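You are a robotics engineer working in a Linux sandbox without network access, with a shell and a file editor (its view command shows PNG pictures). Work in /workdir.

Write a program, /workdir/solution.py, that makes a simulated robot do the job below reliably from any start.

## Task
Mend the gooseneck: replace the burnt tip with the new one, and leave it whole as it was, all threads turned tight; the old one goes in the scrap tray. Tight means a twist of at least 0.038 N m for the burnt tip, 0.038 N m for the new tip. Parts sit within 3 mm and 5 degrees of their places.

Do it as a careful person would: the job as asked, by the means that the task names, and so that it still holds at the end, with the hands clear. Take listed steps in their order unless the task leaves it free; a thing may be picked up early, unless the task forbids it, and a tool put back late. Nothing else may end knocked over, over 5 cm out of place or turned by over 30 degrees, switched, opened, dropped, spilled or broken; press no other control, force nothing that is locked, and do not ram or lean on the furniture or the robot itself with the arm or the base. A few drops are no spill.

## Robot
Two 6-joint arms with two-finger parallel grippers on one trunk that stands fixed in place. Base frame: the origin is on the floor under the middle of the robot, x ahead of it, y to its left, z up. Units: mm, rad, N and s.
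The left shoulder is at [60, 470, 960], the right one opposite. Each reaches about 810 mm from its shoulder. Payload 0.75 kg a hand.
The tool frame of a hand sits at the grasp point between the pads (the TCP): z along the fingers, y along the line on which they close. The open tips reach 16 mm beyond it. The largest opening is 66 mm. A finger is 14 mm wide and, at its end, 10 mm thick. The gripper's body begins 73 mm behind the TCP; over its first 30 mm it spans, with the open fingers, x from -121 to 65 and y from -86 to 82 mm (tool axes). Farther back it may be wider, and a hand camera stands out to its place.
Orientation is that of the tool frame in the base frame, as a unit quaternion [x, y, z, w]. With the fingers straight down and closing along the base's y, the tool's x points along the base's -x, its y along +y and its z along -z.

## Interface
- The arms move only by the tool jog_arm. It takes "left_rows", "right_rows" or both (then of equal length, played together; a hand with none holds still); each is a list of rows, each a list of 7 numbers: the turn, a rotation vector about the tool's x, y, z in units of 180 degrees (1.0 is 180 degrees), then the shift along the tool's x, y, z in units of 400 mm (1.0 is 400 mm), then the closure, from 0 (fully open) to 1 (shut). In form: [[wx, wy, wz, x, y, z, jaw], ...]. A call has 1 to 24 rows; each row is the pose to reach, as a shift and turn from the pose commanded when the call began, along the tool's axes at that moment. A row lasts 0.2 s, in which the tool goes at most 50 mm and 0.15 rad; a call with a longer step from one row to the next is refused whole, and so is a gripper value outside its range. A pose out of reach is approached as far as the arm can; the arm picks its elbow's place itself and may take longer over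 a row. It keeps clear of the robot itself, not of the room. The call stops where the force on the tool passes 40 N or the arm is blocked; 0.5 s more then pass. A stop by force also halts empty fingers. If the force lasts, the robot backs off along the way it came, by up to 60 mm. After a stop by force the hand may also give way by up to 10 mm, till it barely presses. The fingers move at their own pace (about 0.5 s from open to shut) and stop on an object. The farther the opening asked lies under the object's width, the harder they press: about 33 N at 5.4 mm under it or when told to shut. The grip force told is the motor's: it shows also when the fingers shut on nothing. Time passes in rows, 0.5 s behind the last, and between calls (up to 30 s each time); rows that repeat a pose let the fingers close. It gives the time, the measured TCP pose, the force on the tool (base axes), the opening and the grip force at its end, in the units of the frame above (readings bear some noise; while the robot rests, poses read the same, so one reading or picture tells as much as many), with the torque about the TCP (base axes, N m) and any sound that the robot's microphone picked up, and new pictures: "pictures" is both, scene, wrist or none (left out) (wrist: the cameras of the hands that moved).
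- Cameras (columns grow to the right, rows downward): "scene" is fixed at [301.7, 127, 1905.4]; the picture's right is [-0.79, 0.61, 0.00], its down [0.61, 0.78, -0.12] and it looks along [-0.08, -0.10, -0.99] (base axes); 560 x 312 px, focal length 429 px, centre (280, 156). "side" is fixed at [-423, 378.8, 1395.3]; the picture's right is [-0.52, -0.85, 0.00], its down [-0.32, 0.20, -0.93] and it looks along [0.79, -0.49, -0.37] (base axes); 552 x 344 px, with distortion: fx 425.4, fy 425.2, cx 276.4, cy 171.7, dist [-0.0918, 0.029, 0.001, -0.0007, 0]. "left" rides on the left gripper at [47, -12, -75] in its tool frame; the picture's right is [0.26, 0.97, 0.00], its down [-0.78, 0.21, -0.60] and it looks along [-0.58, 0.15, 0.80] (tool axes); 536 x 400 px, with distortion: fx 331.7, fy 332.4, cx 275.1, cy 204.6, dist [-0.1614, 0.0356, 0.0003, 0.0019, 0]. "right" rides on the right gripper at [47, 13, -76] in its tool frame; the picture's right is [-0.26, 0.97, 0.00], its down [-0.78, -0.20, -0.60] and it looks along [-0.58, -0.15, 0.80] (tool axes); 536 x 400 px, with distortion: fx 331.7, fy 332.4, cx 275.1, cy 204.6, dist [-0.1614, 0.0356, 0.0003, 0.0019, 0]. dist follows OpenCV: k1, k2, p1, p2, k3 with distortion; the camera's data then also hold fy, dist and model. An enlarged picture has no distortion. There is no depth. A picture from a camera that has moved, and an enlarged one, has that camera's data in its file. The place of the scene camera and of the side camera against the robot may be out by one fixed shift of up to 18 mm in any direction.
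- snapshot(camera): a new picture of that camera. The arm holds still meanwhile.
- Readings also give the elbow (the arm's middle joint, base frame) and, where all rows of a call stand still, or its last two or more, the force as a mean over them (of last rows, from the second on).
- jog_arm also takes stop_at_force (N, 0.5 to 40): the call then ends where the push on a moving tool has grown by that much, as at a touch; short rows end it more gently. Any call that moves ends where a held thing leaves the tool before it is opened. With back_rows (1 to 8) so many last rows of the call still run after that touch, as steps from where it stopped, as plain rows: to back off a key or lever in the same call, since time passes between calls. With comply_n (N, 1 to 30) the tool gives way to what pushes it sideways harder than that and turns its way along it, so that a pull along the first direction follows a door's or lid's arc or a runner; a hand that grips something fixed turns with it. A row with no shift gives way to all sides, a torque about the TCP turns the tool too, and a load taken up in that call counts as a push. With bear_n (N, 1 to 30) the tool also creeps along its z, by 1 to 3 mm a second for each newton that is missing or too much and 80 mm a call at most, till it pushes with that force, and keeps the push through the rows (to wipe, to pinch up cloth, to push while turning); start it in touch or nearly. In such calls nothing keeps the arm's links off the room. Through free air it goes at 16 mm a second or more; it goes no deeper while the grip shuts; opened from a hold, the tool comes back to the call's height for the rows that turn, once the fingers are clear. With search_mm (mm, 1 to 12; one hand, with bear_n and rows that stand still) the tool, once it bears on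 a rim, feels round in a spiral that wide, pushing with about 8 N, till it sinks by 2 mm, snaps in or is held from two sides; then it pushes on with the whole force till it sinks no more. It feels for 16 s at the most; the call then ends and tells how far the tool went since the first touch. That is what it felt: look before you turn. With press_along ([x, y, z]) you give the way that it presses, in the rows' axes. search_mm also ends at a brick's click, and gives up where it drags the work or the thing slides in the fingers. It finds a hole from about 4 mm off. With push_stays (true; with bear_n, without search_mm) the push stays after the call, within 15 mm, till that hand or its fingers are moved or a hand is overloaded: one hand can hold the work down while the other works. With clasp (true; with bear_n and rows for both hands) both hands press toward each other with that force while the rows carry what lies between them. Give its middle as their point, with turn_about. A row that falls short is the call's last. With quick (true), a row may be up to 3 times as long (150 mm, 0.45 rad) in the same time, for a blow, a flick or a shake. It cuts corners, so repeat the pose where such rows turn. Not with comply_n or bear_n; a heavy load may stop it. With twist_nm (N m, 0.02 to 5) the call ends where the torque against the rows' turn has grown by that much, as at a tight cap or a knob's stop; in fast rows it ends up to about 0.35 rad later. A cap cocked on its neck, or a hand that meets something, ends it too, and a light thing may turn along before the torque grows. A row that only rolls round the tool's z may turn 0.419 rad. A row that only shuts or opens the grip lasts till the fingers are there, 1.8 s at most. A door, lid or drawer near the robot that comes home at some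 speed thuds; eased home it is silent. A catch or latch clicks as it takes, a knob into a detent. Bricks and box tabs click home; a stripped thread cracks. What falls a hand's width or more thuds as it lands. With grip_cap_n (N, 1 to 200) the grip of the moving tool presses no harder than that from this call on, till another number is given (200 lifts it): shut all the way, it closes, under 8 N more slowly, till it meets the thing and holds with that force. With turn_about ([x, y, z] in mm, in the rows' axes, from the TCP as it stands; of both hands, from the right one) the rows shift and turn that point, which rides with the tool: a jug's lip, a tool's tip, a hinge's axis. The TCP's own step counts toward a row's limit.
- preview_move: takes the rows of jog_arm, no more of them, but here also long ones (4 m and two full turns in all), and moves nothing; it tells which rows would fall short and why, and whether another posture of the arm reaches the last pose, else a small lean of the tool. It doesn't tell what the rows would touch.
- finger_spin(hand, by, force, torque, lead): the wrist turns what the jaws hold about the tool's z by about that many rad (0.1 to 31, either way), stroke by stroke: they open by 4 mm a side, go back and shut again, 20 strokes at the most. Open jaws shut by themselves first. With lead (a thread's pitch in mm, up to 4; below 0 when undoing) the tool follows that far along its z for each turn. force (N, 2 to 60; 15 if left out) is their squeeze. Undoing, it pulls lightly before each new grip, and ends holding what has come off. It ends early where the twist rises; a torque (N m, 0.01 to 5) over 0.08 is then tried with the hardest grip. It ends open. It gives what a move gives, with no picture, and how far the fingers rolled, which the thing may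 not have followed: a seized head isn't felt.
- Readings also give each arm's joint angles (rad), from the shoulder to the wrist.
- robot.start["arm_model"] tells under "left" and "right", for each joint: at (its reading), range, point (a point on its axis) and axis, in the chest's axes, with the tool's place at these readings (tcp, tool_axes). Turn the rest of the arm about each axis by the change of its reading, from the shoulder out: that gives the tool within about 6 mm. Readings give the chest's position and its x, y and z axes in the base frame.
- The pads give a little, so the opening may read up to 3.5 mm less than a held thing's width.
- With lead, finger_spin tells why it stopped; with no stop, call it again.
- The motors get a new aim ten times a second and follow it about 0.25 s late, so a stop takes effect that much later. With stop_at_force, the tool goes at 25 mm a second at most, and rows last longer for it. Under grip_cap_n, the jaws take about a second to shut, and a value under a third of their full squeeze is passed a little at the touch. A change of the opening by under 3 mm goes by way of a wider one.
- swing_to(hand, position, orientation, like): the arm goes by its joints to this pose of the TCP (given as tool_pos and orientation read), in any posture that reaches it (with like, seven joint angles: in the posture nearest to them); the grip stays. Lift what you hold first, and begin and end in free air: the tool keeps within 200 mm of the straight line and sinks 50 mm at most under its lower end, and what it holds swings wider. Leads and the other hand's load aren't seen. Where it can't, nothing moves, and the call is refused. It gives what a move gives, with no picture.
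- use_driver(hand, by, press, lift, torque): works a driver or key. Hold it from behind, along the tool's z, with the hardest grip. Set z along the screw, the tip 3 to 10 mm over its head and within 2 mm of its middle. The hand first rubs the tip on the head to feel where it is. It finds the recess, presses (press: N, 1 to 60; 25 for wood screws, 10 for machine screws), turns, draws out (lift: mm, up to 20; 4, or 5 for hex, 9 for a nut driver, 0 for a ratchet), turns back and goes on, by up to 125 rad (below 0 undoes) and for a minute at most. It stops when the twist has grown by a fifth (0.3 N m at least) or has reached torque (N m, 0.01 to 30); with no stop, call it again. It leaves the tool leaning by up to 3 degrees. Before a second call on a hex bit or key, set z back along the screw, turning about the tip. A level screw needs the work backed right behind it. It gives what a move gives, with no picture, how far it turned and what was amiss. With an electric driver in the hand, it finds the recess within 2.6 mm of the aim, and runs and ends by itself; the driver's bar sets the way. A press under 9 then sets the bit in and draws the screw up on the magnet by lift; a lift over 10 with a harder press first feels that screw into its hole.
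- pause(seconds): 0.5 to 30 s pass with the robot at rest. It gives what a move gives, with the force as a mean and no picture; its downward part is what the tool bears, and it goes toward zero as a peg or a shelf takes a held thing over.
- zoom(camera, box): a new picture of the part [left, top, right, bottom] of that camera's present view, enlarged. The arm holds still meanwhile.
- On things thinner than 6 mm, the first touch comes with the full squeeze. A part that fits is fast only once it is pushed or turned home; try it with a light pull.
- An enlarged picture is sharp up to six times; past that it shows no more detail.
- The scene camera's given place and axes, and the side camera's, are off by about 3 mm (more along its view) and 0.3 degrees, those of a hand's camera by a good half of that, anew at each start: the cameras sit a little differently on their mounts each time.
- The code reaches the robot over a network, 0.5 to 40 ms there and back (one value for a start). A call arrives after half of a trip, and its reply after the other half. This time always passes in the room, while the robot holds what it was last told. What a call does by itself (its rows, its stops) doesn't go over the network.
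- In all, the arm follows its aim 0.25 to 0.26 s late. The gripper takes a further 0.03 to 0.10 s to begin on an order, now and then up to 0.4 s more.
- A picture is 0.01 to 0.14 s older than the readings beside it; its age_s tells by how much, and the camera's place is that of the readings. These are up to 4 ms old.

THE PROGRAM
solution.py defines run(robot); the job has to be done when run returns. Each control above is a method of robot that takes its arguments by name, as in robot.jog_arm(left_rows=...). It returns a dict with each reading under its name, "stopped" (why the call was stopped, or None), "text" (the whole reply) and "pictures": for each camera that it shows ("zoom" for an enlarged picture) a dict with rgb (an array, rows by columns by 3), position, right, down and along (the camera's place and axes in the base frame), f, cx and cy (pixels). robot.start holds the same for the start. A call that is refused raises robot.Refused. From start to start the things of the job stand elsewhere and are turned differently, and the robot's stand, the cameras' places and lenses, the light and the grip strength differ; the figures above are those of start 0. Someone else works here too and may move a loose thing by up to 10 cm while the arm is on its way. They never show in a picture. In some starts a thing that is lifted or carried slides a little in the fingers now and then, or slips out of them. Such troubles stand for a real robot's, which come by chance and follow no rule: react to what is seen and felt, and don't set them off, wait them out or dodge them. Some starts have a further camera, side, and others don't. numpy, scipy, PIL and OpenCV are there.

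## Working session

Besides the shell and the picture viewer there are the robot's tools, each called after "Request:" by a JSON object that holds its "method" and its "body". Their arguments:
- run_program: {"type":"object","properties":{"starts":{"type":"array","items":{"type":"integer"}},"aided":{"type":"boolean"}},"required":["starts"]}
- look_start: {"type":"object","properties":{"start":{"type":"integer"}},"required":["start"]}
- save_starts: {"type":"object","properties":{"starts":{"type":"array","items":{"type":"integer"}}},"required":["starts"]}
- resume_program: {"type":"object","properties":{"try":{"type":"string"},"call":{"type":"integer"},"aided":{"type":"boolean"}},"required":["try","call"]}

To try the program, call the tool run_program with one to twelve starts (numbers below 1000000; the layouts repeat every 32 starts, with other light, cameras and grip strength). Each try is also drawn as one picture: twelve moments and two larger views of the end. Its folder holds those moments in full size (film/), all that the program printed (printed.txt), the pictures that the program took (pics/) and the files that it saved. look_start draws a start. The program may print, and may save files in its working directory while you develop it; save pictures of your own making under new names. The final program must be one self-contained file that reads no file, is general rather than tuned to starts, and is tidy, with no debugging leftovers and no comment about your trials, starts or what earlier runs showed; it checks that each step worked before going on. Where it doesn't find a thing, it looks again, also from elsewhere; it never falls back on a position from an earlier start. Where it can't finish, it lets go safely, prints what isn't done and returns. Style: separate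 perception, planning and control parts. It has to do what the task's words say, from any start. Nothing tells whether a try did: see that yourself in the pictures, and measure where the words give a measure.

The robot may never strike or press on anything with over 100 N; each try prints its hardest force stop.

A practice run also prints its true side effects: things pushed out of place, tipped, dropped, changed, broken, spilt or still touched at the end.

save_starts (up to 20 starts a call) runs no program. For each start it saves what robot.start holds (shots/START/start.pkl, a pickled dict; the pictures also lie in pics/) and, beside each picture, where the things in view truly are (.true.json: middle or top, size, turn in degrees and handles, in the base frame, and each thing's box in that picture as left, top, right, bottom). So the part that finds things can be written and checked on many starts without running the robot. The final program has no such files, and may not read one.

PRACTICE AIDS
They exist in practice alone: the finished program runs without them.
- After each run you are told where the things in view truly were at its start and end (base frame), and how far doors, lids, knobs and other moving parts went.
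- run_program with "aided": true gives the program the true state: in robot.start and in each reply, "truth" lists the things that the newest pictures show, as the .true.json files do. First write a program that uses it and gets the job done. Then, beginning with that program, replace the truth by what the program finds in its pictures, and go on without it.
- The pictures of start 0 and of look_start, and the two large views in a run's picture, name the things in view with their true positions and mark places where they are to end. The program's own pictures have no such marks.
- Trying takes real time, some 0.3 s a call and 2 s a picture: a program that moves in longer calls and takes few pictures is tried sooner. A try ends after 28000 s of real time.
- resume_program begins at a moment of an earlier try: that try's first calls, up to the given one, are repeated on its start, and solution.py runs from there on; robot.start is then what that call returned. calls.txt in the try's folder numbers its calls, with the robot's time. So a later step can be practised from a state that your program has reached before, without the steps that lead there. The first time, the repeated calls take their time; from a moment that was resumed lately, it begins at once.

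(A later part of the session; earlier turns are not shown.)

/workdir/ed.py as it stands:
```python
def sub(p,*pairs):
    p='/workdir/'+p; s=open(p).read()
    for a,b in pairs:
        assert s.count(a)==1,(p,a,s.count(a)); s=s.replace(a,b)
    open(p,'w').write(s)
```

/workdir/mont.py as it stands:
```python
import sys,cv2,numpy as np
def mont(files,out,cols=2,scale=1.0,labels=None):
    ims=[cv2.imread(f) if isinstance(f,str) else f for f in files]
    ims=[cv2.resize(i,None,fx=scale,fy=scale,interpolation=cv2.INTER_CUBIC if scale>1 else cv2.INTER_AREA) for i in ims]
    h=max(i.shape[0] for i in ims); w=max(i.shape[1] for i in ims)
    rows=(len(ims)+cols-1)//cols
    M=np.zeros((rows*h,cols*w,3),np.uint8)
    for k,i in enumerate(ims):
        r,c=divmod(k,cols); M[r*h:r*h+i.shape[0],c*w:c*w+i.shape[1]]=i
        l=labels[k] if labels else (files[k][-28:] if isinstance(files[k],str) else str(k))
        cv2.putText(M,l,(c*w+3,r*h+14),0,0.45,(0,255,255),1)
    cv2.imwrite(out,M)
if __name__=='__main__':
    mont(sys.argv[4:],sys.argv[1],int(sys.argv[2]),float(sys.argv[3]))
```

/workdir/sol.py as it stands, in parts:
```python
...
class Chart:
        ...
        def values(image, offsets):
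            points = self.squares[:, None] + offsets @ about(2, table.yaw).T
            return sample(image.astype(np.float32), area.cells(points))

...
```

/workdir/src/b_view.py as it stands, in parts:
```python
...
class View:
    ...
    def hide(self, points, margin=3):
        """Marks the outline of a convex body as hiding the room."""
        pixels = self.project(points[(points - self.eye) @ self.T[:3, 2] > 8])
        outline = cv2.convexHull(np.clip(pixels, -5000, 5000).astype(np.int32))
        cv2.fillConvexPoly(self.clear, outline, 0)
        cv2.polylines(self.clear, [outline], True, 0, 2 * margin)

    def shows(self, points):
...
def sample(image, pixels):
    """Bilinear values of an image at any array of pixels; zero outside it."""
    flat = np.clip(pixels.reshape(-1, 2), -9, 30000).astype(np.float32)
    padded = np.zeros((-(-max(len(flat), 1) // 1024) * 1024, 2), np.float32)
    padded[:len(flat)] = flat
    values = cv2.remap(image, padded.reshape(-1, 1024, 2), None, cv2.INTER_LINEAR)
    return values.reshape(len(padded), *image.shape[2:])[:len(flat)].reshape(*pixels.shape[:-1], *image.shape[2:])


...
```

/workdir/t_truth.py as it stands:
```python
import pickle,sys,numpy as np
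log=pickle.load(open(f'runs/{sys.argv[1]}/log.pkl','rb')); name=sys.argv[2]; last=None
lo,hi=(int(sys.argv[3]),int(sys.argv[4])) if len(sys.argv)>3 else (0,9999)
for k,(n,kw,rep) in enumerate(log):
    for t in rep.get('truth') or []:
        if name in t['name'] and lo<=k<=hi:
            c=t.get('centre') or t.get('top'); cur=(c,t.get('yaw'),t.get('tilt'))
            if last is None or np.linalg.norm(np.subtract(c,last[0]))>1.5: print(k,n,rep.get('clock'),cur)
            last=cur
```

Request:
{"method": "run_program", "body": {"starts": [187,195,197,199,205,211,212,213,215,216,218,222], "aided": true}}

```text
start 187: the program ran to its end; ended at 519 s after 328 calls; force stops 0; side effects: none; picture: runs/026_start187/film.png
truly, at the start (base frame, mm): new tip middle [454.0, -182.0, 868.0], turned 81.0 degrees; push-on nozzle middle [400.0, -250.0, 975.0], turned -90.0 degrees; burnt tip middle [400.0, -250.0, 986.0], turned -90.0 degrees; scrap top [397.0, -79.0, 854.0], turned -90.0 degrees; scrap tray middle [397.0, -79.0, 862.0], turned -90.0 degrees; wire brush middle [610.0, -200.0, 870.0], turned -85.0 degrees
truly, at the end (base frame, mm): new tip middle [400.0, -250.0, 986.0], turned -95.0 degrees; push-on nozzle middle [1029.0, -215.0, 862.0], turned 100.0 degrees; burnt tip middle [391.0, -87.0, 859.0], turned -46.0 degrees; scrap top [397.0, -79.0, 854.0], turned -90.0 degrees
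truly, parts that move: torch trigger slides from 0 (shut) to 3 (open) mm: -0 at the start, -0 to -0 on the way, -0 at the end
Mishap in taking the nozzle off: the nozzle slipped out of the fingers.
Mishap in putting the nozzle on: the nozzle slipped out of the fingers.
Giving up putting the nozzle on: reshape() takes exactly 1 argument (0 given).
Not done: putting the nozzle on.

start 195: the program ran to its end; ended at 656 s after 431 calls; force stops 0; side effects: none; picture: runs/026_start195/film.png
truly, at the start (base frame, mm): new tip middle [297.0, -89.0, 868.0], turned -22.0 degrees; push-on nozzle middle [400.0, -100.0, 975.0], turned -90.0 degrees; scrap top [438.0, 112.0, 854.0], turned -114.0 degrees; scrap tray middle [438.0, 112.0, 862.0], turned -114.0 degrees
truly, at the end (base frame, mm): new tip middle [400.0, -100.0, 986.0], turned -43.0 degrees; push-on nozzle middle [400.0, -100.0, 975.0], turned -97.0 degrees; burnt tip middle [434.0, 111.0, 859.0], turned -70.0 degrees; scrap top [438.0, 112.0, 854.0], turned -114.0 degrees
truly, parts that move: torch trigger slides from 0 (shut) to 3 (open) mm: -0 at the start, -0 to -0 on the way, -0 at the end
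Mishap in taking the nozzle off: the nozzle slipped out of the fingers.
Mishap in screwing the new tip in: the new tip slipped out of the fingers.
The gooseneck is mended.

start 197: the program ran to its end; ended at 657 s after 425 calls; force stops 0; side effects: none; picture: runs/026_start197/film.png
truly, at the start (base frame, mm): new tip middle [439.0, -168.0, 868.0], turned -96.0 degrees; push-on nozzle middle [350.0, -100.0, 975.0], turned -90.0 degrees; burnt tip middle [350.0, -100.0, 986.0], turned -90.0 degrees; scrap top [416.0, 105.0, 854.0], turned -99.0 degrees; wire brush middle [560.0, -50.0, 870.0], turned -85.0 degrees; steel test strip middle [580.0, 360.0, 853.0], turned -87.0 degrees; scrap tray middle [416.0, 105.0, 862.0], turned -99.0 degrees
truly, at the end (base frame, mm): new tip middle [350.0, -100.0, 986.0], turned 76.0 degrees; push-on nozzle middle [350.0, -100.0, 975.0], turned -134.0 degrees; burnt tip middle [414.0, 101.0, 859.0], turned 13.0 degrees; scrap top [416.0, 105.0, 854.0], turned -99.0 degrees; steel test strip middle [580.0, 360.0, 853.0], turned -87.0 degrees
truly, parts that move: torch trigger slides from 0 (shut) to 3 (open) mm: -0 at the start, -0 to -0 on the way, -0 at the end
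Mishap in taking the nozzle off: the nozzle slipped out of the fingers.
Mishap in putting the nozzle on: the nozzle slipped out of the fingers.
Mishap in putting the nozzle on: the nozzle has been moved.
The gooseneck is mended.

start 199: the program ran to its end; ended at 659 s after 426 calls; force stops 0; side effects: tn burnt was dropped, not set down; picture: runs/026_start199/film.png
truly, at the start (base frame, mm): new tip middle [453.0, -152.0, 868.0], turned 175.0 degrees; push-on nozzle middle [350.0, -200.0, 975.0], turned -90.0 degrees; burnt tip middle [350.0, -200.0, 986.0], turned -90.0 degrees; scrap top [419.0, -74.0, 854.0], turned -76.0 degrees; scrap tray middle [419.0, -74.0, 862.0], turned -76.0 degrees; wire brush middle [560.0, -150.0, 870.0], turned -85.0 degrees
truly, at the end (base frame, mm): new tip middle [350.0, -200.0, 986.0], turned 92.0 degrees; push-on nozzle middle [350.0, -200.0, 975.0], turned -90.0 degrees; burnt tip middle [372.0, -163.0, 863.0], turned -47.0 degrees; scrap top [419.0, -74.0, 854.0], turned -76.0 degrees
truly, parts that move: torch trigger slides from 0 (shut) to 3 (open) mm: -0 at the start, -0 to -0 on the way, -0 at the end
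Mishap in scrapping the burnt tip: the burnt tip slipped out of the fingers.
Giving up scrapping the burnt tip: the burnt tip lies where it cannot be grasped.
Mishap in screwing the new tip in: the new tip slipped out of the fingers.
Mishap in screwing the new tip in: the new tip has been moved.
Mishap in screwing the new tip in: the new tip has been moved.
Giving up scrapping the burnt tip: the burnt tip lies where it cannot be grasped.
Not done: scrapping the burnt tip.

start 205: the program ran to its end; ended at 521 s after 367 calls; force stops 0; side effects: none; picture: runs/026_start205/film.png
truly, at the start (base frame, mm): new tip middle [473.0, -131.0, 868.0], turned -50.0 degrees; push-on nozzle middle [350.0, -100.0, 975.0], turned -90.0 degrees; burnt tip middle [350.0, -100.0, 986.0], turned -90.0 degrees; scrap top [440.0, 2.0, 854.0], turned -90.0 degrees; scrap tray middle [440.0, 2.0, 862.0], turned -90.0 degrees; wire brush middle [560.0, -50.0, 870.0], turned -85.0 degrees; steel test strip middle [575.0, 200.0, 853.0], turned -95.0 degrees
truly, at the end (base frame, mm): new tip middle [350.0, -100.0, 986.0], turned 139.0 degrees; push-on nozzle middle [350.0, -100.0, 975.0], turned -75.0 degrees; burnt tip middle [429.0, -1.0, 859.0], turned -52.0 degrees; scrap top [440.0, 2.0, 854.0], turned -90.0 degrees; steel test strip middle [580.0, 360.0, 853.0], turned -87.0 degrees
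truly, parts that move: torch trigger slides from 0 (shut) to 3 (open) mm: -0 at the start, -0 to -0 on the way, -0 at the end
Mishap in taking the nozzle off: the nozzle slipped out of the fingers.
Mishap in putting the nozzle on: the nozzle has been moved.
Mishap in putting the nozzle on: the nozzle slipped out of the fingers.
The gooseneck is mended.

start 211: the program ran to its end; ended at 471 s after 293 calls; force stops 0; side effects: none; picture: runs/026_start211/film.png
truly, at the start (base frame, mm): new tip middle [493.0, -147.0, 868.0], turned 164.0 degrees; push-on nozzle middle [400.0, -150.0, 975.0], turned -90.0 degrees; burnt tip middle [400.0, -150.0, 986.0], turned -90.0 degrees; scrap top [488.0, -44.0, 854.0], turned -73.0 degrees; scrap tray middle [488.0, -44.0, 862.0], turned -73.0 degrees; wire brush middle [610.0, -100.0, 870.0], turned -85.0 degrees
truly, at the end (base frame, mm): new tip middle [441.0, -172.0, 868.0], turned 8.0 degrees; push-on nozzle middle [460.0, -268.0, 862.0], turned -173.0 degrees; burnt tip middle [482.0, -52.0, 859.0], turned -48.0 degrees; scrap top [488.0, -44.0, 854.0], turned -73.0 degrees
truly, parts that move: torch trigger slides from 0 (shut) to 3 (open) mm: -0 at the start, -0 to -0 on the way, -0 at the end
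Mishap in taking the nozzle off: the nozzle slipped out of the fingers.
Mishap in taking the nozzle off: the right arm was stopped: stopped in row 12 (right hand): the held thing left the tool; the commanded pose is now the measured one.
Mishap in screwing the new tip in: the new tip's thread does not take.
Mishap in screwing the new tip in: the right arm was stopped: stopped in row 10 (right hand): the held thing left the tool; the commanded pose is now the measured one.
Giving up screwing the new tip in: reshape() takes exactly 1 argument (0 given).
Not done: screwing the new tip in, putting the nozzle on.

start 212: the program ran to its end; ended at 530 s after 357 calls; force stops 0; side effects: none; picture: runs/026_start212/film.png
truly, at the start (base frame, mm): new tip middle [434.0, -119.0, 868.0], turned -157.0 degrees; push-on nozzle middle [350.0, -100.0, 975.0], turned -90.0 degrees; burnt tip middle [350.0, -100.0, 986.0], turned -90.0 degrees; scrap top [399.0, 98.0, 854.0], turned -75.0 degrees; scrap tray middle [399.0, 98.0, 862.0], turned -75.0 degrees; wire brush middle [560.0, -50.0, 870.0], turned -85.0 degrees; steel test strip middle [575.0, 200.0, 853.0], turned -95.0 degrees
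truly, at the end (base frame, mm): new tip middle [350.0, -100.0, 986.0], turned 32.0 degrees; push-on nozzle middle [350.0, -100.0, 975.0], turned 28.0 degrees; burnt tip middle [392.0, 94.0, 859.0], turned -31.0 degrees; scrap top [399.0, 99.0, 854.0], turned -75.0 degrees; steel test strip middle [580.0, 360.0, 853.0], turned -87.0 degrees
truly, parts that move: torch trigger slides from 0 (shut) to 3 (open) mm: -0 at the start, -0 to -0 on the way, -0 at the end
Mishap in taking the nozzle off: the nozzle slipped out of the fingers.
Mishap in putting the nozzle on: the nozzle slipped out of the fingers.
The gooseneck is mended.

start 213: the program ran to its end; ended at 550 s after 379 calls; force stops 0; side effects: none; picture: runs/026_start213/film.png
truly, at the start (base frame, mm): new tip middle [492.0, -34.0, 868.0], turned -28.0 degrees; push-on nozzle middle [400.0, -150.0, 975.0], turned -90.0 degrees; scrap top [378.0, 64.0, 854.0], turned -85.0 degrees; scrap tray middle [378.0, 64.0, 862.0], turned -85.0 degrees
truly, at the end (base frame, mm): new tip middle [400.0, -150.0, 986.0], turned 138.0 degrees; push-on nozzle middle [400.0, -150.0, 975.0], turned -89.0 degrees; burnt tip middle [373.0, 56.0, 859.0], turned -37.0 degrees; scrap top [378.0, 64.0, 854.0], turned -85.0 degrees
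truly, parts that move: torch trigger slides from 0 (shut) to 3 (open) mm: -0 at the start, -0 to -0 on the way, -0 at the end
Mishap in taking the nozzle off: the nozzle slipped out of the fingers.
Mishap in screwing the new tip in: the new tip slipped out of the fingers.
The gooseneck is mended.

start 215: the program ran to its end; ended at 422 s after 276 calls; force stops 0; side effects: tn burnt was dropped, not set down; picture: runs/026_start215/film.png
truly, at the start (base frame, mm): new tip middle [502.0, -200.0, 868.0], turned 13.0 degrees; push-on nozzle middle [400.0, -250.0, 975.0], turned -90.0 degrees; burnt tip middle [400.0, -250.0, 986.0], turned -90.0 degrees; scrap top [365.0, -10.0, 854.0], turned -79.0 degrees; scrap tray middle [365.0, -10.0, 862.0], turned -79.0 degrees; wire brush middle [610.0, -200.0, 870.0], turned -85.0 degrees
truly, at the end (base frame, mm): new tip middle [400.0, -250.0, 986.0], turned 166.0 degrees; push-on nozzle middle [392.0, -307.0, 862.0], turned -81.0 degrees; burnt tip middle [449.0, -179.0, 855.0], turned -9.0 degrees; scrap top [365.0, -10.0, 854.0], turned -79.0 degrees
truly, parts that move: torch trigger slides from 0 (shut) to 3 (open) mm: -0 at the start, -0 to -0 on the way, -0 at the end
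Mishap in taking the nozzle off: the nozzle slipped out of the fingers.
Mishap in scrapping the burnt tip: the burnt tip slipped out of the fingers.
Giving up scrapping the burnt tip: the burnt tip lies where it cannot be grasped.
Giving up putting the nozzle on: the nozzle lies where it cannot be grasped.
Not done: scrapping the burnt tip, putting the nozzle on.

start 216: the program ran to its end; ended at 571 s after 372 calls; force stops 0; side effects: none; picture: runs/026_start216/film.png
truly, at the start (base frame, mm): new tip middle [285.0, -172.0, 868.0], turned 179.0 degrees; push-on nozzle middle [350.0, -100.0, 975.0], turned -90.0 degrees; burnt tip middle [350.0, -100.0, 986.0], turned -90.0 degrees; scrap top [396.0, 100.0, 854.0], turned -79.0 degrees; scrap tray middle [396.0, 100.0, 862.0], turned -79.0 degrees; wire brush middle [560.0, -50.0, 870.0], turned -85.0 degrees; steel test strip middle [575.0, 200.0, 853.0], turned -95.0 degrees
truly, at the end (base frame, mm): new tip middle [350.0, -100.0, 986.0], turned -37.0 degrees; push-on nozzle middle [350.0, -100.0, 975.0], turned -111.0 degrees; burnt tip middle [398.0, 103.0, 859.0], turned 7.0 degrees; scrap top [396.0, 100.0, 854.0], turned -79.0 degrees; steel test strip middle [580.0, 360.0, 853.0], turned -87.0 degrees
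truly, parts that move: torch trigger slides from 0 (shut) to 3 (open) mm: -0 at the start, -0 to -0 on the way, -0 at the end
Mishap in scrapping the burnt tip: the burnt tip slipped out of the fingers.
Mishap in putting the nozzle on: the nozzle has been moved.
Mishap in putting the nozzle on: the nozzle slipped out of the fingers.
The gooseneck is mended.

start 218: the program ran to its end; ended at 483 s after 326 calls; force stops 0; side effects: none; picture: runs/026_start218/film.png
truly, at the start (base frame, mm): new tip middle [456.0, -95.0, 868.0], turned 47.0 degrees; push-on nozzle middle [350.0, -100.0, 975.0], turned -90.0 degrees; burnt tip middle [350.0, -100.0, 986.0], turned -90.0 degrees; scrap top [420.0, 90.0, 854.0], turned -106.0 degrees; scrap tray middle [420.0, 90.0, 862.0], turned -106.0 degrees; wire brush middle [560.0, -50.0, 870.0], turned -85.0 degrees; steel test strip middle [575.0, 200.0, 853.0], turned -95.0 degrees
truly, at the end (base frame, mm): new tip middle [350.0, -100.0, 986.0], turned -142.0 degrees; push-on nozzle middle [349.0, -96.0, 870.0], turned -68.0 degrees; burnt tip middle [421.0, 85.0, 859.0], turned 13.0 degrees; scrap top [424.0, 90.0, 854.0], turned -105.0 degrees; steel test strip middle [580.0, 360.0, 853.0], turned -87.0 degrees
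truly, parts that move: torch trigger slides from 0 (shut) to 3 (open) mm: -0 at the start, -0 to -0 on the way, -0 at the end
Mishap in taking the nozzle off: the nozzle slipped out of the fingers.
Mishap in putting the nozzle on: the nozzle slipped out of the fingers.
Giving up putting the nozzle on: OpenCV(4.12.0) /io/opencv/modules/imgproc/src/drawing.cpp:2404: error: (-215:Assertion failed) points.checkVector(2, CV_32S) >= 0 in function 'fillConvexPoly'
.
Not done: putting the nozzle on.

start 222: the program ran to its end; ended at 242 s after 140 calls; force stops 0; side effects: none; picture: runs/026_start222/film.png
truly, at the start (base frame, mm): new tip middle [411.0, -222.0, 868.0], turned 168.0 degrees; push-on nozzle middle [350.0, -200.0, 975.0], turned -90.0 degrees; scrap top [441.0, -107.0, 854.0], turned -91.0 degrees; wire brush middle [560.0, -150.0, 870.0], turned -85.0 degrees
truly, at the end (base frame, mm): new tip middle [411.0, -222.0, 868.0], turned 168.0 degrees; push-on nozzle middle [430.0, -238.0, 882.0], turned -98.0 degrees; burnt tip middle [435.0, -112.0, 859.0], turned -47.0 degrees; scrap top [441.0, -107.0, 854.0], turned -91.0 degrees
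truly, parts that move: torch trigger slides from 0 (shut) to 3 (open) mm: -0 at the start, -0 to -0 on the way, -0 at the end
Mishap in taking the nozzle off: the nozzle slipped out of the fingers.
Giving up screwing the new tip in: the new tip lies where it cannot be grasped.
Not done: screwing the new tip in, putting the nozzle on.
```

```bash
cd /workdir; grep -A75 "== screw_new" runs/026_start211/trace.txt | grep -v "look l\|look r True" | cut -c1-150 | head -42; for r in 197 199 205 216; do grep -B2 -A3 "has been moved" runs/026_start$r/trace.txt | grep "confirm\|measure" | cut -c1-140; done; python3 t_truth.py 026_start211 "new tip" 170 300 | head -30
```

```text
190 299.9 == screw_new_tip_in real 422
190 299.9 pick right new tip [93.1  2.4  0.1] ax[-0.  -0.  57.3] lean -0 cost 0.0 [ 0.6  0.7  0.9  0.   1.5 -0.1]
195 309.8 confirm True 0.96/0.93 [-0.  0.  0.]
199 314.5 settle 1 [ 0.  -0.  -0.3] F [-5.3 -4.7 -1. ]
200 315.5 shut new tip 8.8 hold [ 1.4  0.  26.7] [ -0.1  -0.  -57.3]
206 325.5 hold q 0.89/0.50 [ 1.6  0.7 26.8] [ -1.2  -1.  -57.3] foot [  3.6  -0.2 160.2]
210 329.4 hold q 0.93/0.73 [ 1.7  0.8 27.6] [ -1.3  -1.2 -57.3] foot [  0.4   0.1 129.7]
215 334.6 hold q 0.87/0.73 [ 1.8  0.6 27.9] [ -1.1  -0.9 -57.3] foot [ -0.3   1.  130.4]
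216 336.9 settle 1 [ 0.4  0.1 -0.4] F [ 0.4 -0.7 -1.7]
224 344.0 hold q 0.85/0.69 [ 2.4  0.6 27.7] [ -1.2  -0.9 -57.3] foot [  0.3  -0.4 129.5]
229 348.8 hold q 0.94/0.81 [ 5.1  1.4 27.3] [ -3.6  -1.8 -57.2] foot [  3.8  -0.3 125. ]
235 358.0 settle 6 [ 2.8 -1.2 -2.9] F [ 6.5  4.8 -5.1]
236 359.1 PRINT Mishap in screwing the new tip in: the new tip's thread does not take.
239 367.6 !! None stopped in row 10 (right hand): the held thing left the tool; the commanded pose is now the measured one
239 367.6 PRINT Mishap in screwing the new tip in: the right arm was stopped: stopped in row 10 (right hand): the held thing left the tool; the comman
241 370.6 release [ 49.2 -27.2 118.7] ax[-2.9  3.5 57.1] F [6.1 4.9 1.6]
264 408.3 measure new tip [95.8 -0.  18.1] False 0.20/0.00 False
277 433.2 measure new tip [  36.5 -106.7   18.1] False 0.27/0.00 False
290 459.3 measure new tip [98.5  1.5 18.1] False 0.21/0.00 False
290 459.3 PRINT Giving up screwing the new tip in: reshape() takes exactly 1 argument (0 given).
^^^^^^^^^^^^^^^^^^^^^^^^^^^^^^
  File "/workdir/sol.py", line 752, in candidates
    for seed in islice(filter(accept, self.seeds(table, near, reach)), 12)]
                ~~~~~~^^^^^^^^^^^^^^^^^^^^^^^^^^^^^^^^^^^^^^^^^^^^^^^^^^^^
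  File "/workdir/sol.py", line 1665, in likely
    unchanged = overview.shows(point) and sample(spread_change, overview.project(point)) < 0.5
                ~~~~~~~~~~~~~~^^^^^^^
  File "/workdir/sol.py", line 232, in shows
    return sample(self.clear, self.project(points)) > 0.99
           ~~~~~~^^^^^^^^^^^^^^^^^^^^^^^^^^^^^^^^^^
  File "/workdir/sol.py", line 246, in sample
    return values.reshape(len(padded), *image.shape[2:])[:len(flat)].reshape(*pixels.shape[:-1], *image.shape[2:])
           ~~~~~~~~~~~~~~~~~~~~~~~~~~~~~~~~~~~~~~~~~~~~~~~~~~~~~~~~~~~~~~~~~^^^^^^^^^^^^^^^^^^^^^^^^^^^^^^^^^^^^^^
TypeError: reshape() takes exactly 1 argument (0 given)

290 459.3 == clear_hands real 641
293 471.1 !! thud None
293 471.1 PRINT Not done: screwing the new tip in, putting the nozzle on.
293 471.1 real 647 cpu 91
327 513.5 confirm True 0.89/0.92 [ 7.1 -1.9  0. ]
334 523.4 confirm True 0.88/0.99 [-0.2 -0.1  0. ]
208 358.6 confirm False 0.56/0.73 [0. 0. 0.]
224 380.6 measure new tip [ 129.8 -115.4    5.2] True 0.91/0.86 [ 136.7 -108.5    5.2] ax[-32.9 -46.9  -0.3]
233 398.8 confirm False 0.54/0.66 [0. 0. 0.]
250 422.2 measure new tip [ 123.8 -128.7    5.2] True 0.91/0.88 [ 136.8 -108.5    5.3] ax[-33.  -46.8  -0.3]
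284 403.5 confirm True 0.95/0.89 [ 6.  -6.5  0. ]
291 410.7 confirm True 0.97/0.91 [ 0. -0.  0.]
296 458.5 confirm False 0.35/0.86 [0. 0. 0.]
314 479.9 measure nozzle [128.6 -71.1  32.5] True 0.97/0.92 [124.7 -73.4  -0.1] ax[ 0.  -0.  57.3]
170 pause 269.8 ([493.0, -147.0, 868.0], 164.0, 0)
201 jog_arm 318.0 ([493.0, -147.0, 911.0], 163.0, 0)
202 jog_arm 321.3 ([445.0, -145.0, 978.0], -105.0, 0)
203 jog_arm 324.4 ([401.0, -150.0, 1027.0], -36.0, 0)
207 jog_arm 328.3 ([398.0, -149.0, 997.0], -39.0, 0)
211 jog_arm 332.2 ([399.0, -150.0, 993.0], -43.0, 1)
212 jog_arm 333.5 ([398.0, -149.0, 997.0], -43.0, 0)
216 jog_arm 336.9 ([399.0, -150.0, 996.0], -43.0, 0)
217 jog_arm 338.2 ([400.0, -150.0, 991.0], -45.0, 0)
218 jog_arm 339.8 ([399.0, -151.0, 996.0], -45.0, 0)
225 jog_arm 346.4 ([400.0, -150.0, 991.0], -46.0, 0)
293 jog_arm 471.1 ([441.0, -172.0, 868.0], 8.0, 0)
```

```bash
cd /workdir && ls runs/026_start199/f2[0-6]*conf* ; grep -B4 "confirm False" runs/026_start199/trace.txt | cut -c1-150 | head -6; python3 mont.py v/a.png 3 0.7 runs/026_start199/f2[0-6]*conf*.jpg
```

```text
runs/026_start199/f208_conf0.jpg
runs/026_start199/f233_conf0.jpg
runs/026_start199/f255_conf0.jpg
199 339.6 settle 1 [ 0.4  0.6 -0.2] F [2.  0.7 0. ]
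201 341.9 release [ 136.8 -108.5    4.8] ax[-33.2 -46.7  -0.1] F [ 0.1 -0.1  0. ]
202 344.0 pick right new tip [ 136.8 -108.5    5.3] ax[-33.2 -46.7  -0.1] lean 50 cost 1.5 [ 0.1  0.1  2.2  1.4  0.7 -2. ]
207 358.6 look r False (0, 0) [0. 0. 0.] z62
208 358.6 confirm False 0.56/0.73 [0. 0. 0.]
208 358.6 PRINT Mishap in screwing the new tip in: the new tip has been moved.
```

View /workdir/v/a.png

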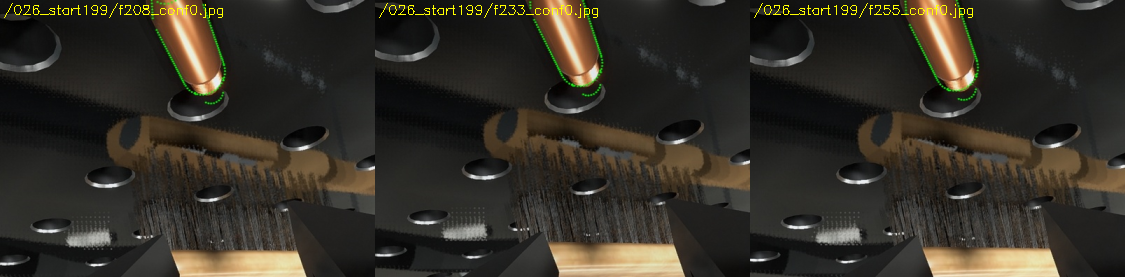

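```bash
cd /workdir && python3 - <<'E'
from ed import sub
sub('src/b_view.py',("return values.reshape(len(padded), *image.shape[2:])[:len(flat)].reshape(*pixels.shape[:-1], *image.shape[2:])",
 "return values.ravel()[:len(flat)].reshape(pixels.shape[:-1])"),
 ('"""Bilinear values of an image at any array of pixels; zero outside it."""','"""Bilinear values of a grey image at any array of pixels; zero outside it."""'),
('''        outline = cv2.convexHull(np.clip(pixels, -5000, 5000).astype(np.int32))
        cv2.fillConvexPoly(self.clear, outline, 0)
        cv2.polylines(self.clear, [outline], True, 0, 2 * margin)
''','''        if len(pixels):
            outline = cv2.convexHull(np.clip(pixels, -5000, 5000).astype(np.int32))
            cv2.fillConvexPoly(self.clear, outline, 0)
            cv2.polylines(self.clear, [outline], True, 0, 2 * margin)
'''))
E
cat src/d_edges.py; grep -n "sample(" src/*.py | cut -c1-150
```

```text
# ======================================================================================================
# Perception: fitting outlines to edges
# ======================================================================================================

class Edges:
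    """Colour gradients of a view."""

    def __init__(self, view, blur=0.8):
        tones = cv2.GaussianBlur(np.sqrt(view.rgb + 4) * 16, (0, 0), blur)
        self.dx, self.dy = cv2.Sobel(tones, cv2.CV_32F, 1, 0) / 8, cv2.Sobel(tones, cv2.CV_32F, 0, 1) / 8
        self.dx, self.dy = self.dx * view.clear[..., None], self.dy * view.clear[..., None]
        xx, yy, xy = ((a * b).mean(-1) for a, b in ((self.dx, self.dx), (self.dy, self.dy), (self.dx, self.dy)))
        self.direction = np.dstack([xx - yy, 2 * xy]) / (xx + yy + (4 / blur) ** 2)[..., None]

    def agreement(self, pixels, normals):
        """From 1 where a clear edge lies across the normal to -1 where one lies along it."""
        x, y = normals[..., 0], normals[..., 1]
        return (sample(self.direction, pixels) * np.stack([x * x - y * y, 2 * x * y], -1)).sum(-1)

    def profile(self, pixels, normals, steps):
        """Strength of edges that lie across the normals, at the given steps along them."""
        at = pixels[:, None] + steps[:, None] * normals[:, None]
        dx, dy = sample(self.dx, at), sample(self.dy, at)
        nx, ny = normals[:, None, :1], normals[:, None, 1:]
        crossing = np.sqrt(((dx * nx + dy * ny) ** 2).mean(-1))
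        return np.maximum(crossing - np.sqrt(((dx * ny - dy * nx) ** 2).mean(-1)), 0)

    def nearest(self, pixels, normals, span):
        """Offset of the likeliest edge within span pixels of each point, and its weight."""
        steps = np.linspace(-span, span, max(13, int(4 * span) + 1))
        profile = self.profile(pixels, normals, steps)
        inner = profile[:, 1:-1]
        merit = inner / (inner.max(1, keepdims=True) + 2) * np.exp(-(steps[1:-1] / span) ** 2)
        return best_peak(profile, steps, merit)


def finger_edges(opening):
    """Points and tangents of those edges of the two fingers that the hand camera sees."""
    outer, inner, flank = np.array([[0.182, 0.484, -1], [0.184, 0.113, -1], [-0.409, 0.113, -1]])
    a, b, c, d = np.array([[8.47, -0.09, 15.8], [-1.27, -0.27, 15.33], [8.55, 1.36, 15.82], [2.09, 1.77, -1.74]])
    lines = [(c, c + 28 * outer), (a, a + 34 * inner), (a, b), (b, b + 40 * flank),
             (d, d + 20 * inner), (d, d + 24 * flank)]
    runs = [np.linspace(p, q, int(np.linalg.norm(q - p)) + 2)[1:-1] for p, q in lines]
    points = np.concatenate(runs) + [0, opening / 2, 0]
    tangents = np.concatenate([unit(np.gradient(run, axis=0)) for run in runs])
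    return np.r_[points, points * [1, -1, 1]], np.r_[tangents, tangents * [1, -1, 1]]


def find_mount(view, rough, opening):
    """The hand camera's pose in the tool frame, from how it sees the open fingers."""
    points, tangents = finger_edges(opening)
    edges = Edges(view)
    pixels, normals = across(view, points, tangents, rough)
    slopes = np.array([((view.project(points, moved(rough, step)) - pixels) * normals).sum(1) for step in np.eye(3)])
    profile = edges.profile(pixels, normals, np.arange(-40, 40.1, 0.5))[::2]
    shifts = mesh(np.arange(-6, 6.1, 0.25), np.arange(-6, 6.1, 0.25), np.arange(-7, 7.1, 0.5)).reshape(-1, 3)
    shifts = shifts @ rough[:3, :3].T
    index = np.clip(np.rint((shifts @ slopes[:, ::2] + 40) * 2).astype(np.int16), 0, profile.shape[1] - 1)
    mount = moved(rough, shifts[(profile / (profile + 3))[np.arange(len(profile)), index].mean(1).argmax()])
    for span in (3, 2, 2):
        pixels, normals = across(view, points, tangents, mount)
        offset, weight = edges.nearest(pixels, normals, span)
        fit = least_squares(lambda x: weight * (((view.project(points, moved(mount, x)) - pixels) * normals).sum(1)
                                                - offset), np.zeros(3), loss="cauchy", f_scale=0.4)
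        mount = moved(mount, fit.x)
    return mount
src/b_view.py:56:        return sample(self.clear, self.project(points)) > 0.99
src/b_view.py:61:        return sample(image, pixels), sample(self.clear, pixels) > 0.99
src/b_view.py:64:def sample(image, pixels):
src/c_table.py:133:        profile = sample(grey, (pixels[:, None] + steps[:, None] * normals[:, None]) * 3 + 1)
src/d_edges.py:18:        return (sample(self.direction, pixels) * np.stack([x * x - y * y, 2 * x * y], -1)).sum(-1)
src/d_edges.py:23:        dx, dy = sample(self.dx, at), sample(self.dy, at)
src/e_things.py:47:    return np.min([(1.3 * sample(image, pixels) - 0.3) * sample(view.clear, pixels) for pixels in ends], 0)
src/e_things.py:81:    return min(frames, key=lambda T: sample(image, view.project(apply(T, clamp))).mean())
src/e_things.py:121:            return sample(image.astype(np.float32), area.cells(points))
src/e_things.py:180:                score += 0.5 * sample(colour, view.project((points[::2] + 0.4 * middle) / 1.4 + shifts[:, None])).mean(1)
src/e_things.py:216:        return max(sample(colour, view.project(points)).mean() for view, colour in zip(self.views, self.colours))
src/n_scout.py:178:                unchanged = overview.shows(point) and sample(spread_change, overview.project(point)) < 0.5
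```

```bash
cd /workdir && ls && wc -l src/*.py && cat src/b_view.py
```

```text
__pycache__
build.py
d018.pkl
dev.py
devrun.py
drops.flag
ed.py
explib.py
fing.py
fit018.pkl
grid.py
grid2.py
kin.py
mont.py
old
pics
replay.py
runs
shots
sol.py
solution.py
src
start0
t_al.py
t_al2.py
t_cal.py
t_case.py
t_chain.py
t_col.py
t_data.py
t_diff.py
t_fit.py
t_hold.py
t_kin.py
t_lead.py
t_meas.py
t_nose.py
t_ov.py
t_plan.py
t_prof.py
t_r.py
t_rec.py
t_rec2.py
t_scrap.py
t_shape.py
t_stuck.py
t_table.py
t_tray.py
t_truth.py
t_x.py
truth.py
v
   114 src/a_geometry.py
    59 src/a_shapes.py
    99 src/b_view.py
   160 src/c_table.py
    66 src/d_edges.py
   287 src/e_things.py
   150 src/j_room.py
    62 src/k_kin.py
   198 src/l_plan.py
    65 src/l_z_errand.py
   206 src/m_hand.py
   242 src/n_scout.py
   417 src/p_job.py
  2125 total
# ======================================================================================================
# Perception: pictures
# ======================================================================================================

class View:
    """A picture with its lens and its pose; for a hand camera also where its fingers hide the room."""

    def __init__(self, picture, T=None):
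        self.rgb = np.ascontiguousarray(picture["rgb"]).astype(np.float32)
        self.size = np.array(self.rgb.shape[1::-1])
        self.focal = np.array([picture["f"], picture.get("fy", picture["f"])])
        self.centre = np.array([picture["cx"], picture["cy"]]) - 0.5
        self.dist = np.array(picture.get("dist", np.zeros(5)), float)
        axes = Rotation.from_matrix(np.c_[picture["right"], picture["down"], picture["along"]]).as_matrix()
        self.T = pose(axes, picture["position"]) if T is None else T
        self.clear = np.ones(self.rgb.shape[:2], np.float32)

    @property
    def eye(self):
        return self.T[:3, 3]

    def scale(self, point):
        """Pixels per millimetre at a point."""
        return self.focal[0] / max((point - self.eye) @ self.T[:3, 2], 1.0)

    def project(self, points, T=None):
        T = self.T if T is None else T
        local = (np.asarray(points, float) - T[:3, 3]) @ T[:3, :3]
        depth = np.maximum(local[..., 2], 1e-3)
        x, y = local[..., 0] / depth, local[..., 1] / depth
        r = np.minimum(x * x + y * y, 2.0)
        k1, k2, p1, p2, _ = self.dist
        k = 1 + k1 * r + k2 * r * r
        bent = [x * k + 2 * p1 * x * y + p2 * (r + 2 * x * x), y * k + p1 * (r + 2 * y * y) + 2 * p2 * x * y]
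        return np.stack(bent, -1) * self.focal + self.centre

    def rays(self, pixels):
        matrix = np.array([[self.focal[0], 0, self.centre[0]], [0, self.focal[1], self.centre[1]], [0, 0, 1]])
        flat = cv2.undistortPointsIter(np.asarray(pixels, float).reshape(-1, 1, 2), matrix, self.dist,
                                       None, None, (3, 30, 1e-9)).reshape(-1, 2)
        return np.c_[flat, np.ones(len(flat))] @ self.T[:3, :3].T

    def on_plane(self, pixels, z):
        rays = self.rays(pixels)
        return self.eye + rays * ((z - self.eye[2]) / rays[:, 2])[:, None]

    def hide(self, points, margin=3):
        """Marks the outline of a convex body as hiding the room."""
        pixels = self.project(points[(points - self.eye) @ self.T[:3, 2] > 8])
        if len(pixels):
            outline = cv2.convexHull(np.clip(pixels, -5000, 5000).astype(np.int32))
            cv2.fillConvexPoly(self.clear, outline, 0)
            cv2.polylines(self.clear, [outline], True, 0, 2 * margin)

    def shows(self, points):
        return sample(self.clear, self.project(points)) > 0.99

    def plan(self, image, area, z):
        """An image of this view laid flat on the plane at height z, and where that plane is seen."""
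        pixels = self.project(area.points(z))
        return sample(image, pixels), sample(self.clear, pixels) > 0.99


def sample(image, pixels):
    """Bilinear values of a grey image at any array of pixels; zero outside it."""
    flat = np.clip(pixels.reshape(-1, 2), -9, 30000).astype(np.float32)
    padded = np.zeros((-(-max(len(flat), 1) // 1024) * 1024, 2), np.float32)
    padded[:len(flat)] = flat
    values = cv2.remap(image, padded.reshape(-1, 1024, 2), None, cv2.INTER_LINEAR)
    return values.ravel()[:len(flat)].reshape(pixels.shape[:-1])


@dataclass
class Area:
    """A level rectangle, cut into square cells."""
    low: np.ndarray
    high: np.ndarray
    step: float

    @classmethod
    def around(cls, point, half, step):
        return cls(np.asarray(point)[:2] - half, np.asarray(point)[:2] + half, step)

    def points(self, z):
        flat = mesh(*(np.arange(a, b, self.step) for a, b in zip(self.low, self.high)))
        return np.dstack([flat, np.full(flat.shape[:2], z)])

    def cells(self, points):
        return (np.asarray(points)[..., :2] - self.low) / self.step

    def place(self, row, column):
        return self.low + self.step * np.stack([column, row], -1)


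def peaks(score, spacing, least):
    """Rows and columns of the local maxima of an image, the best first."""
    rows, columns = np.nonzero((score == ndimage.maximum_filter(score, int(spacing))) & (score > least))
    order = np.argsort(-score[rows, columns])
    return rows[order], columns[order]
```

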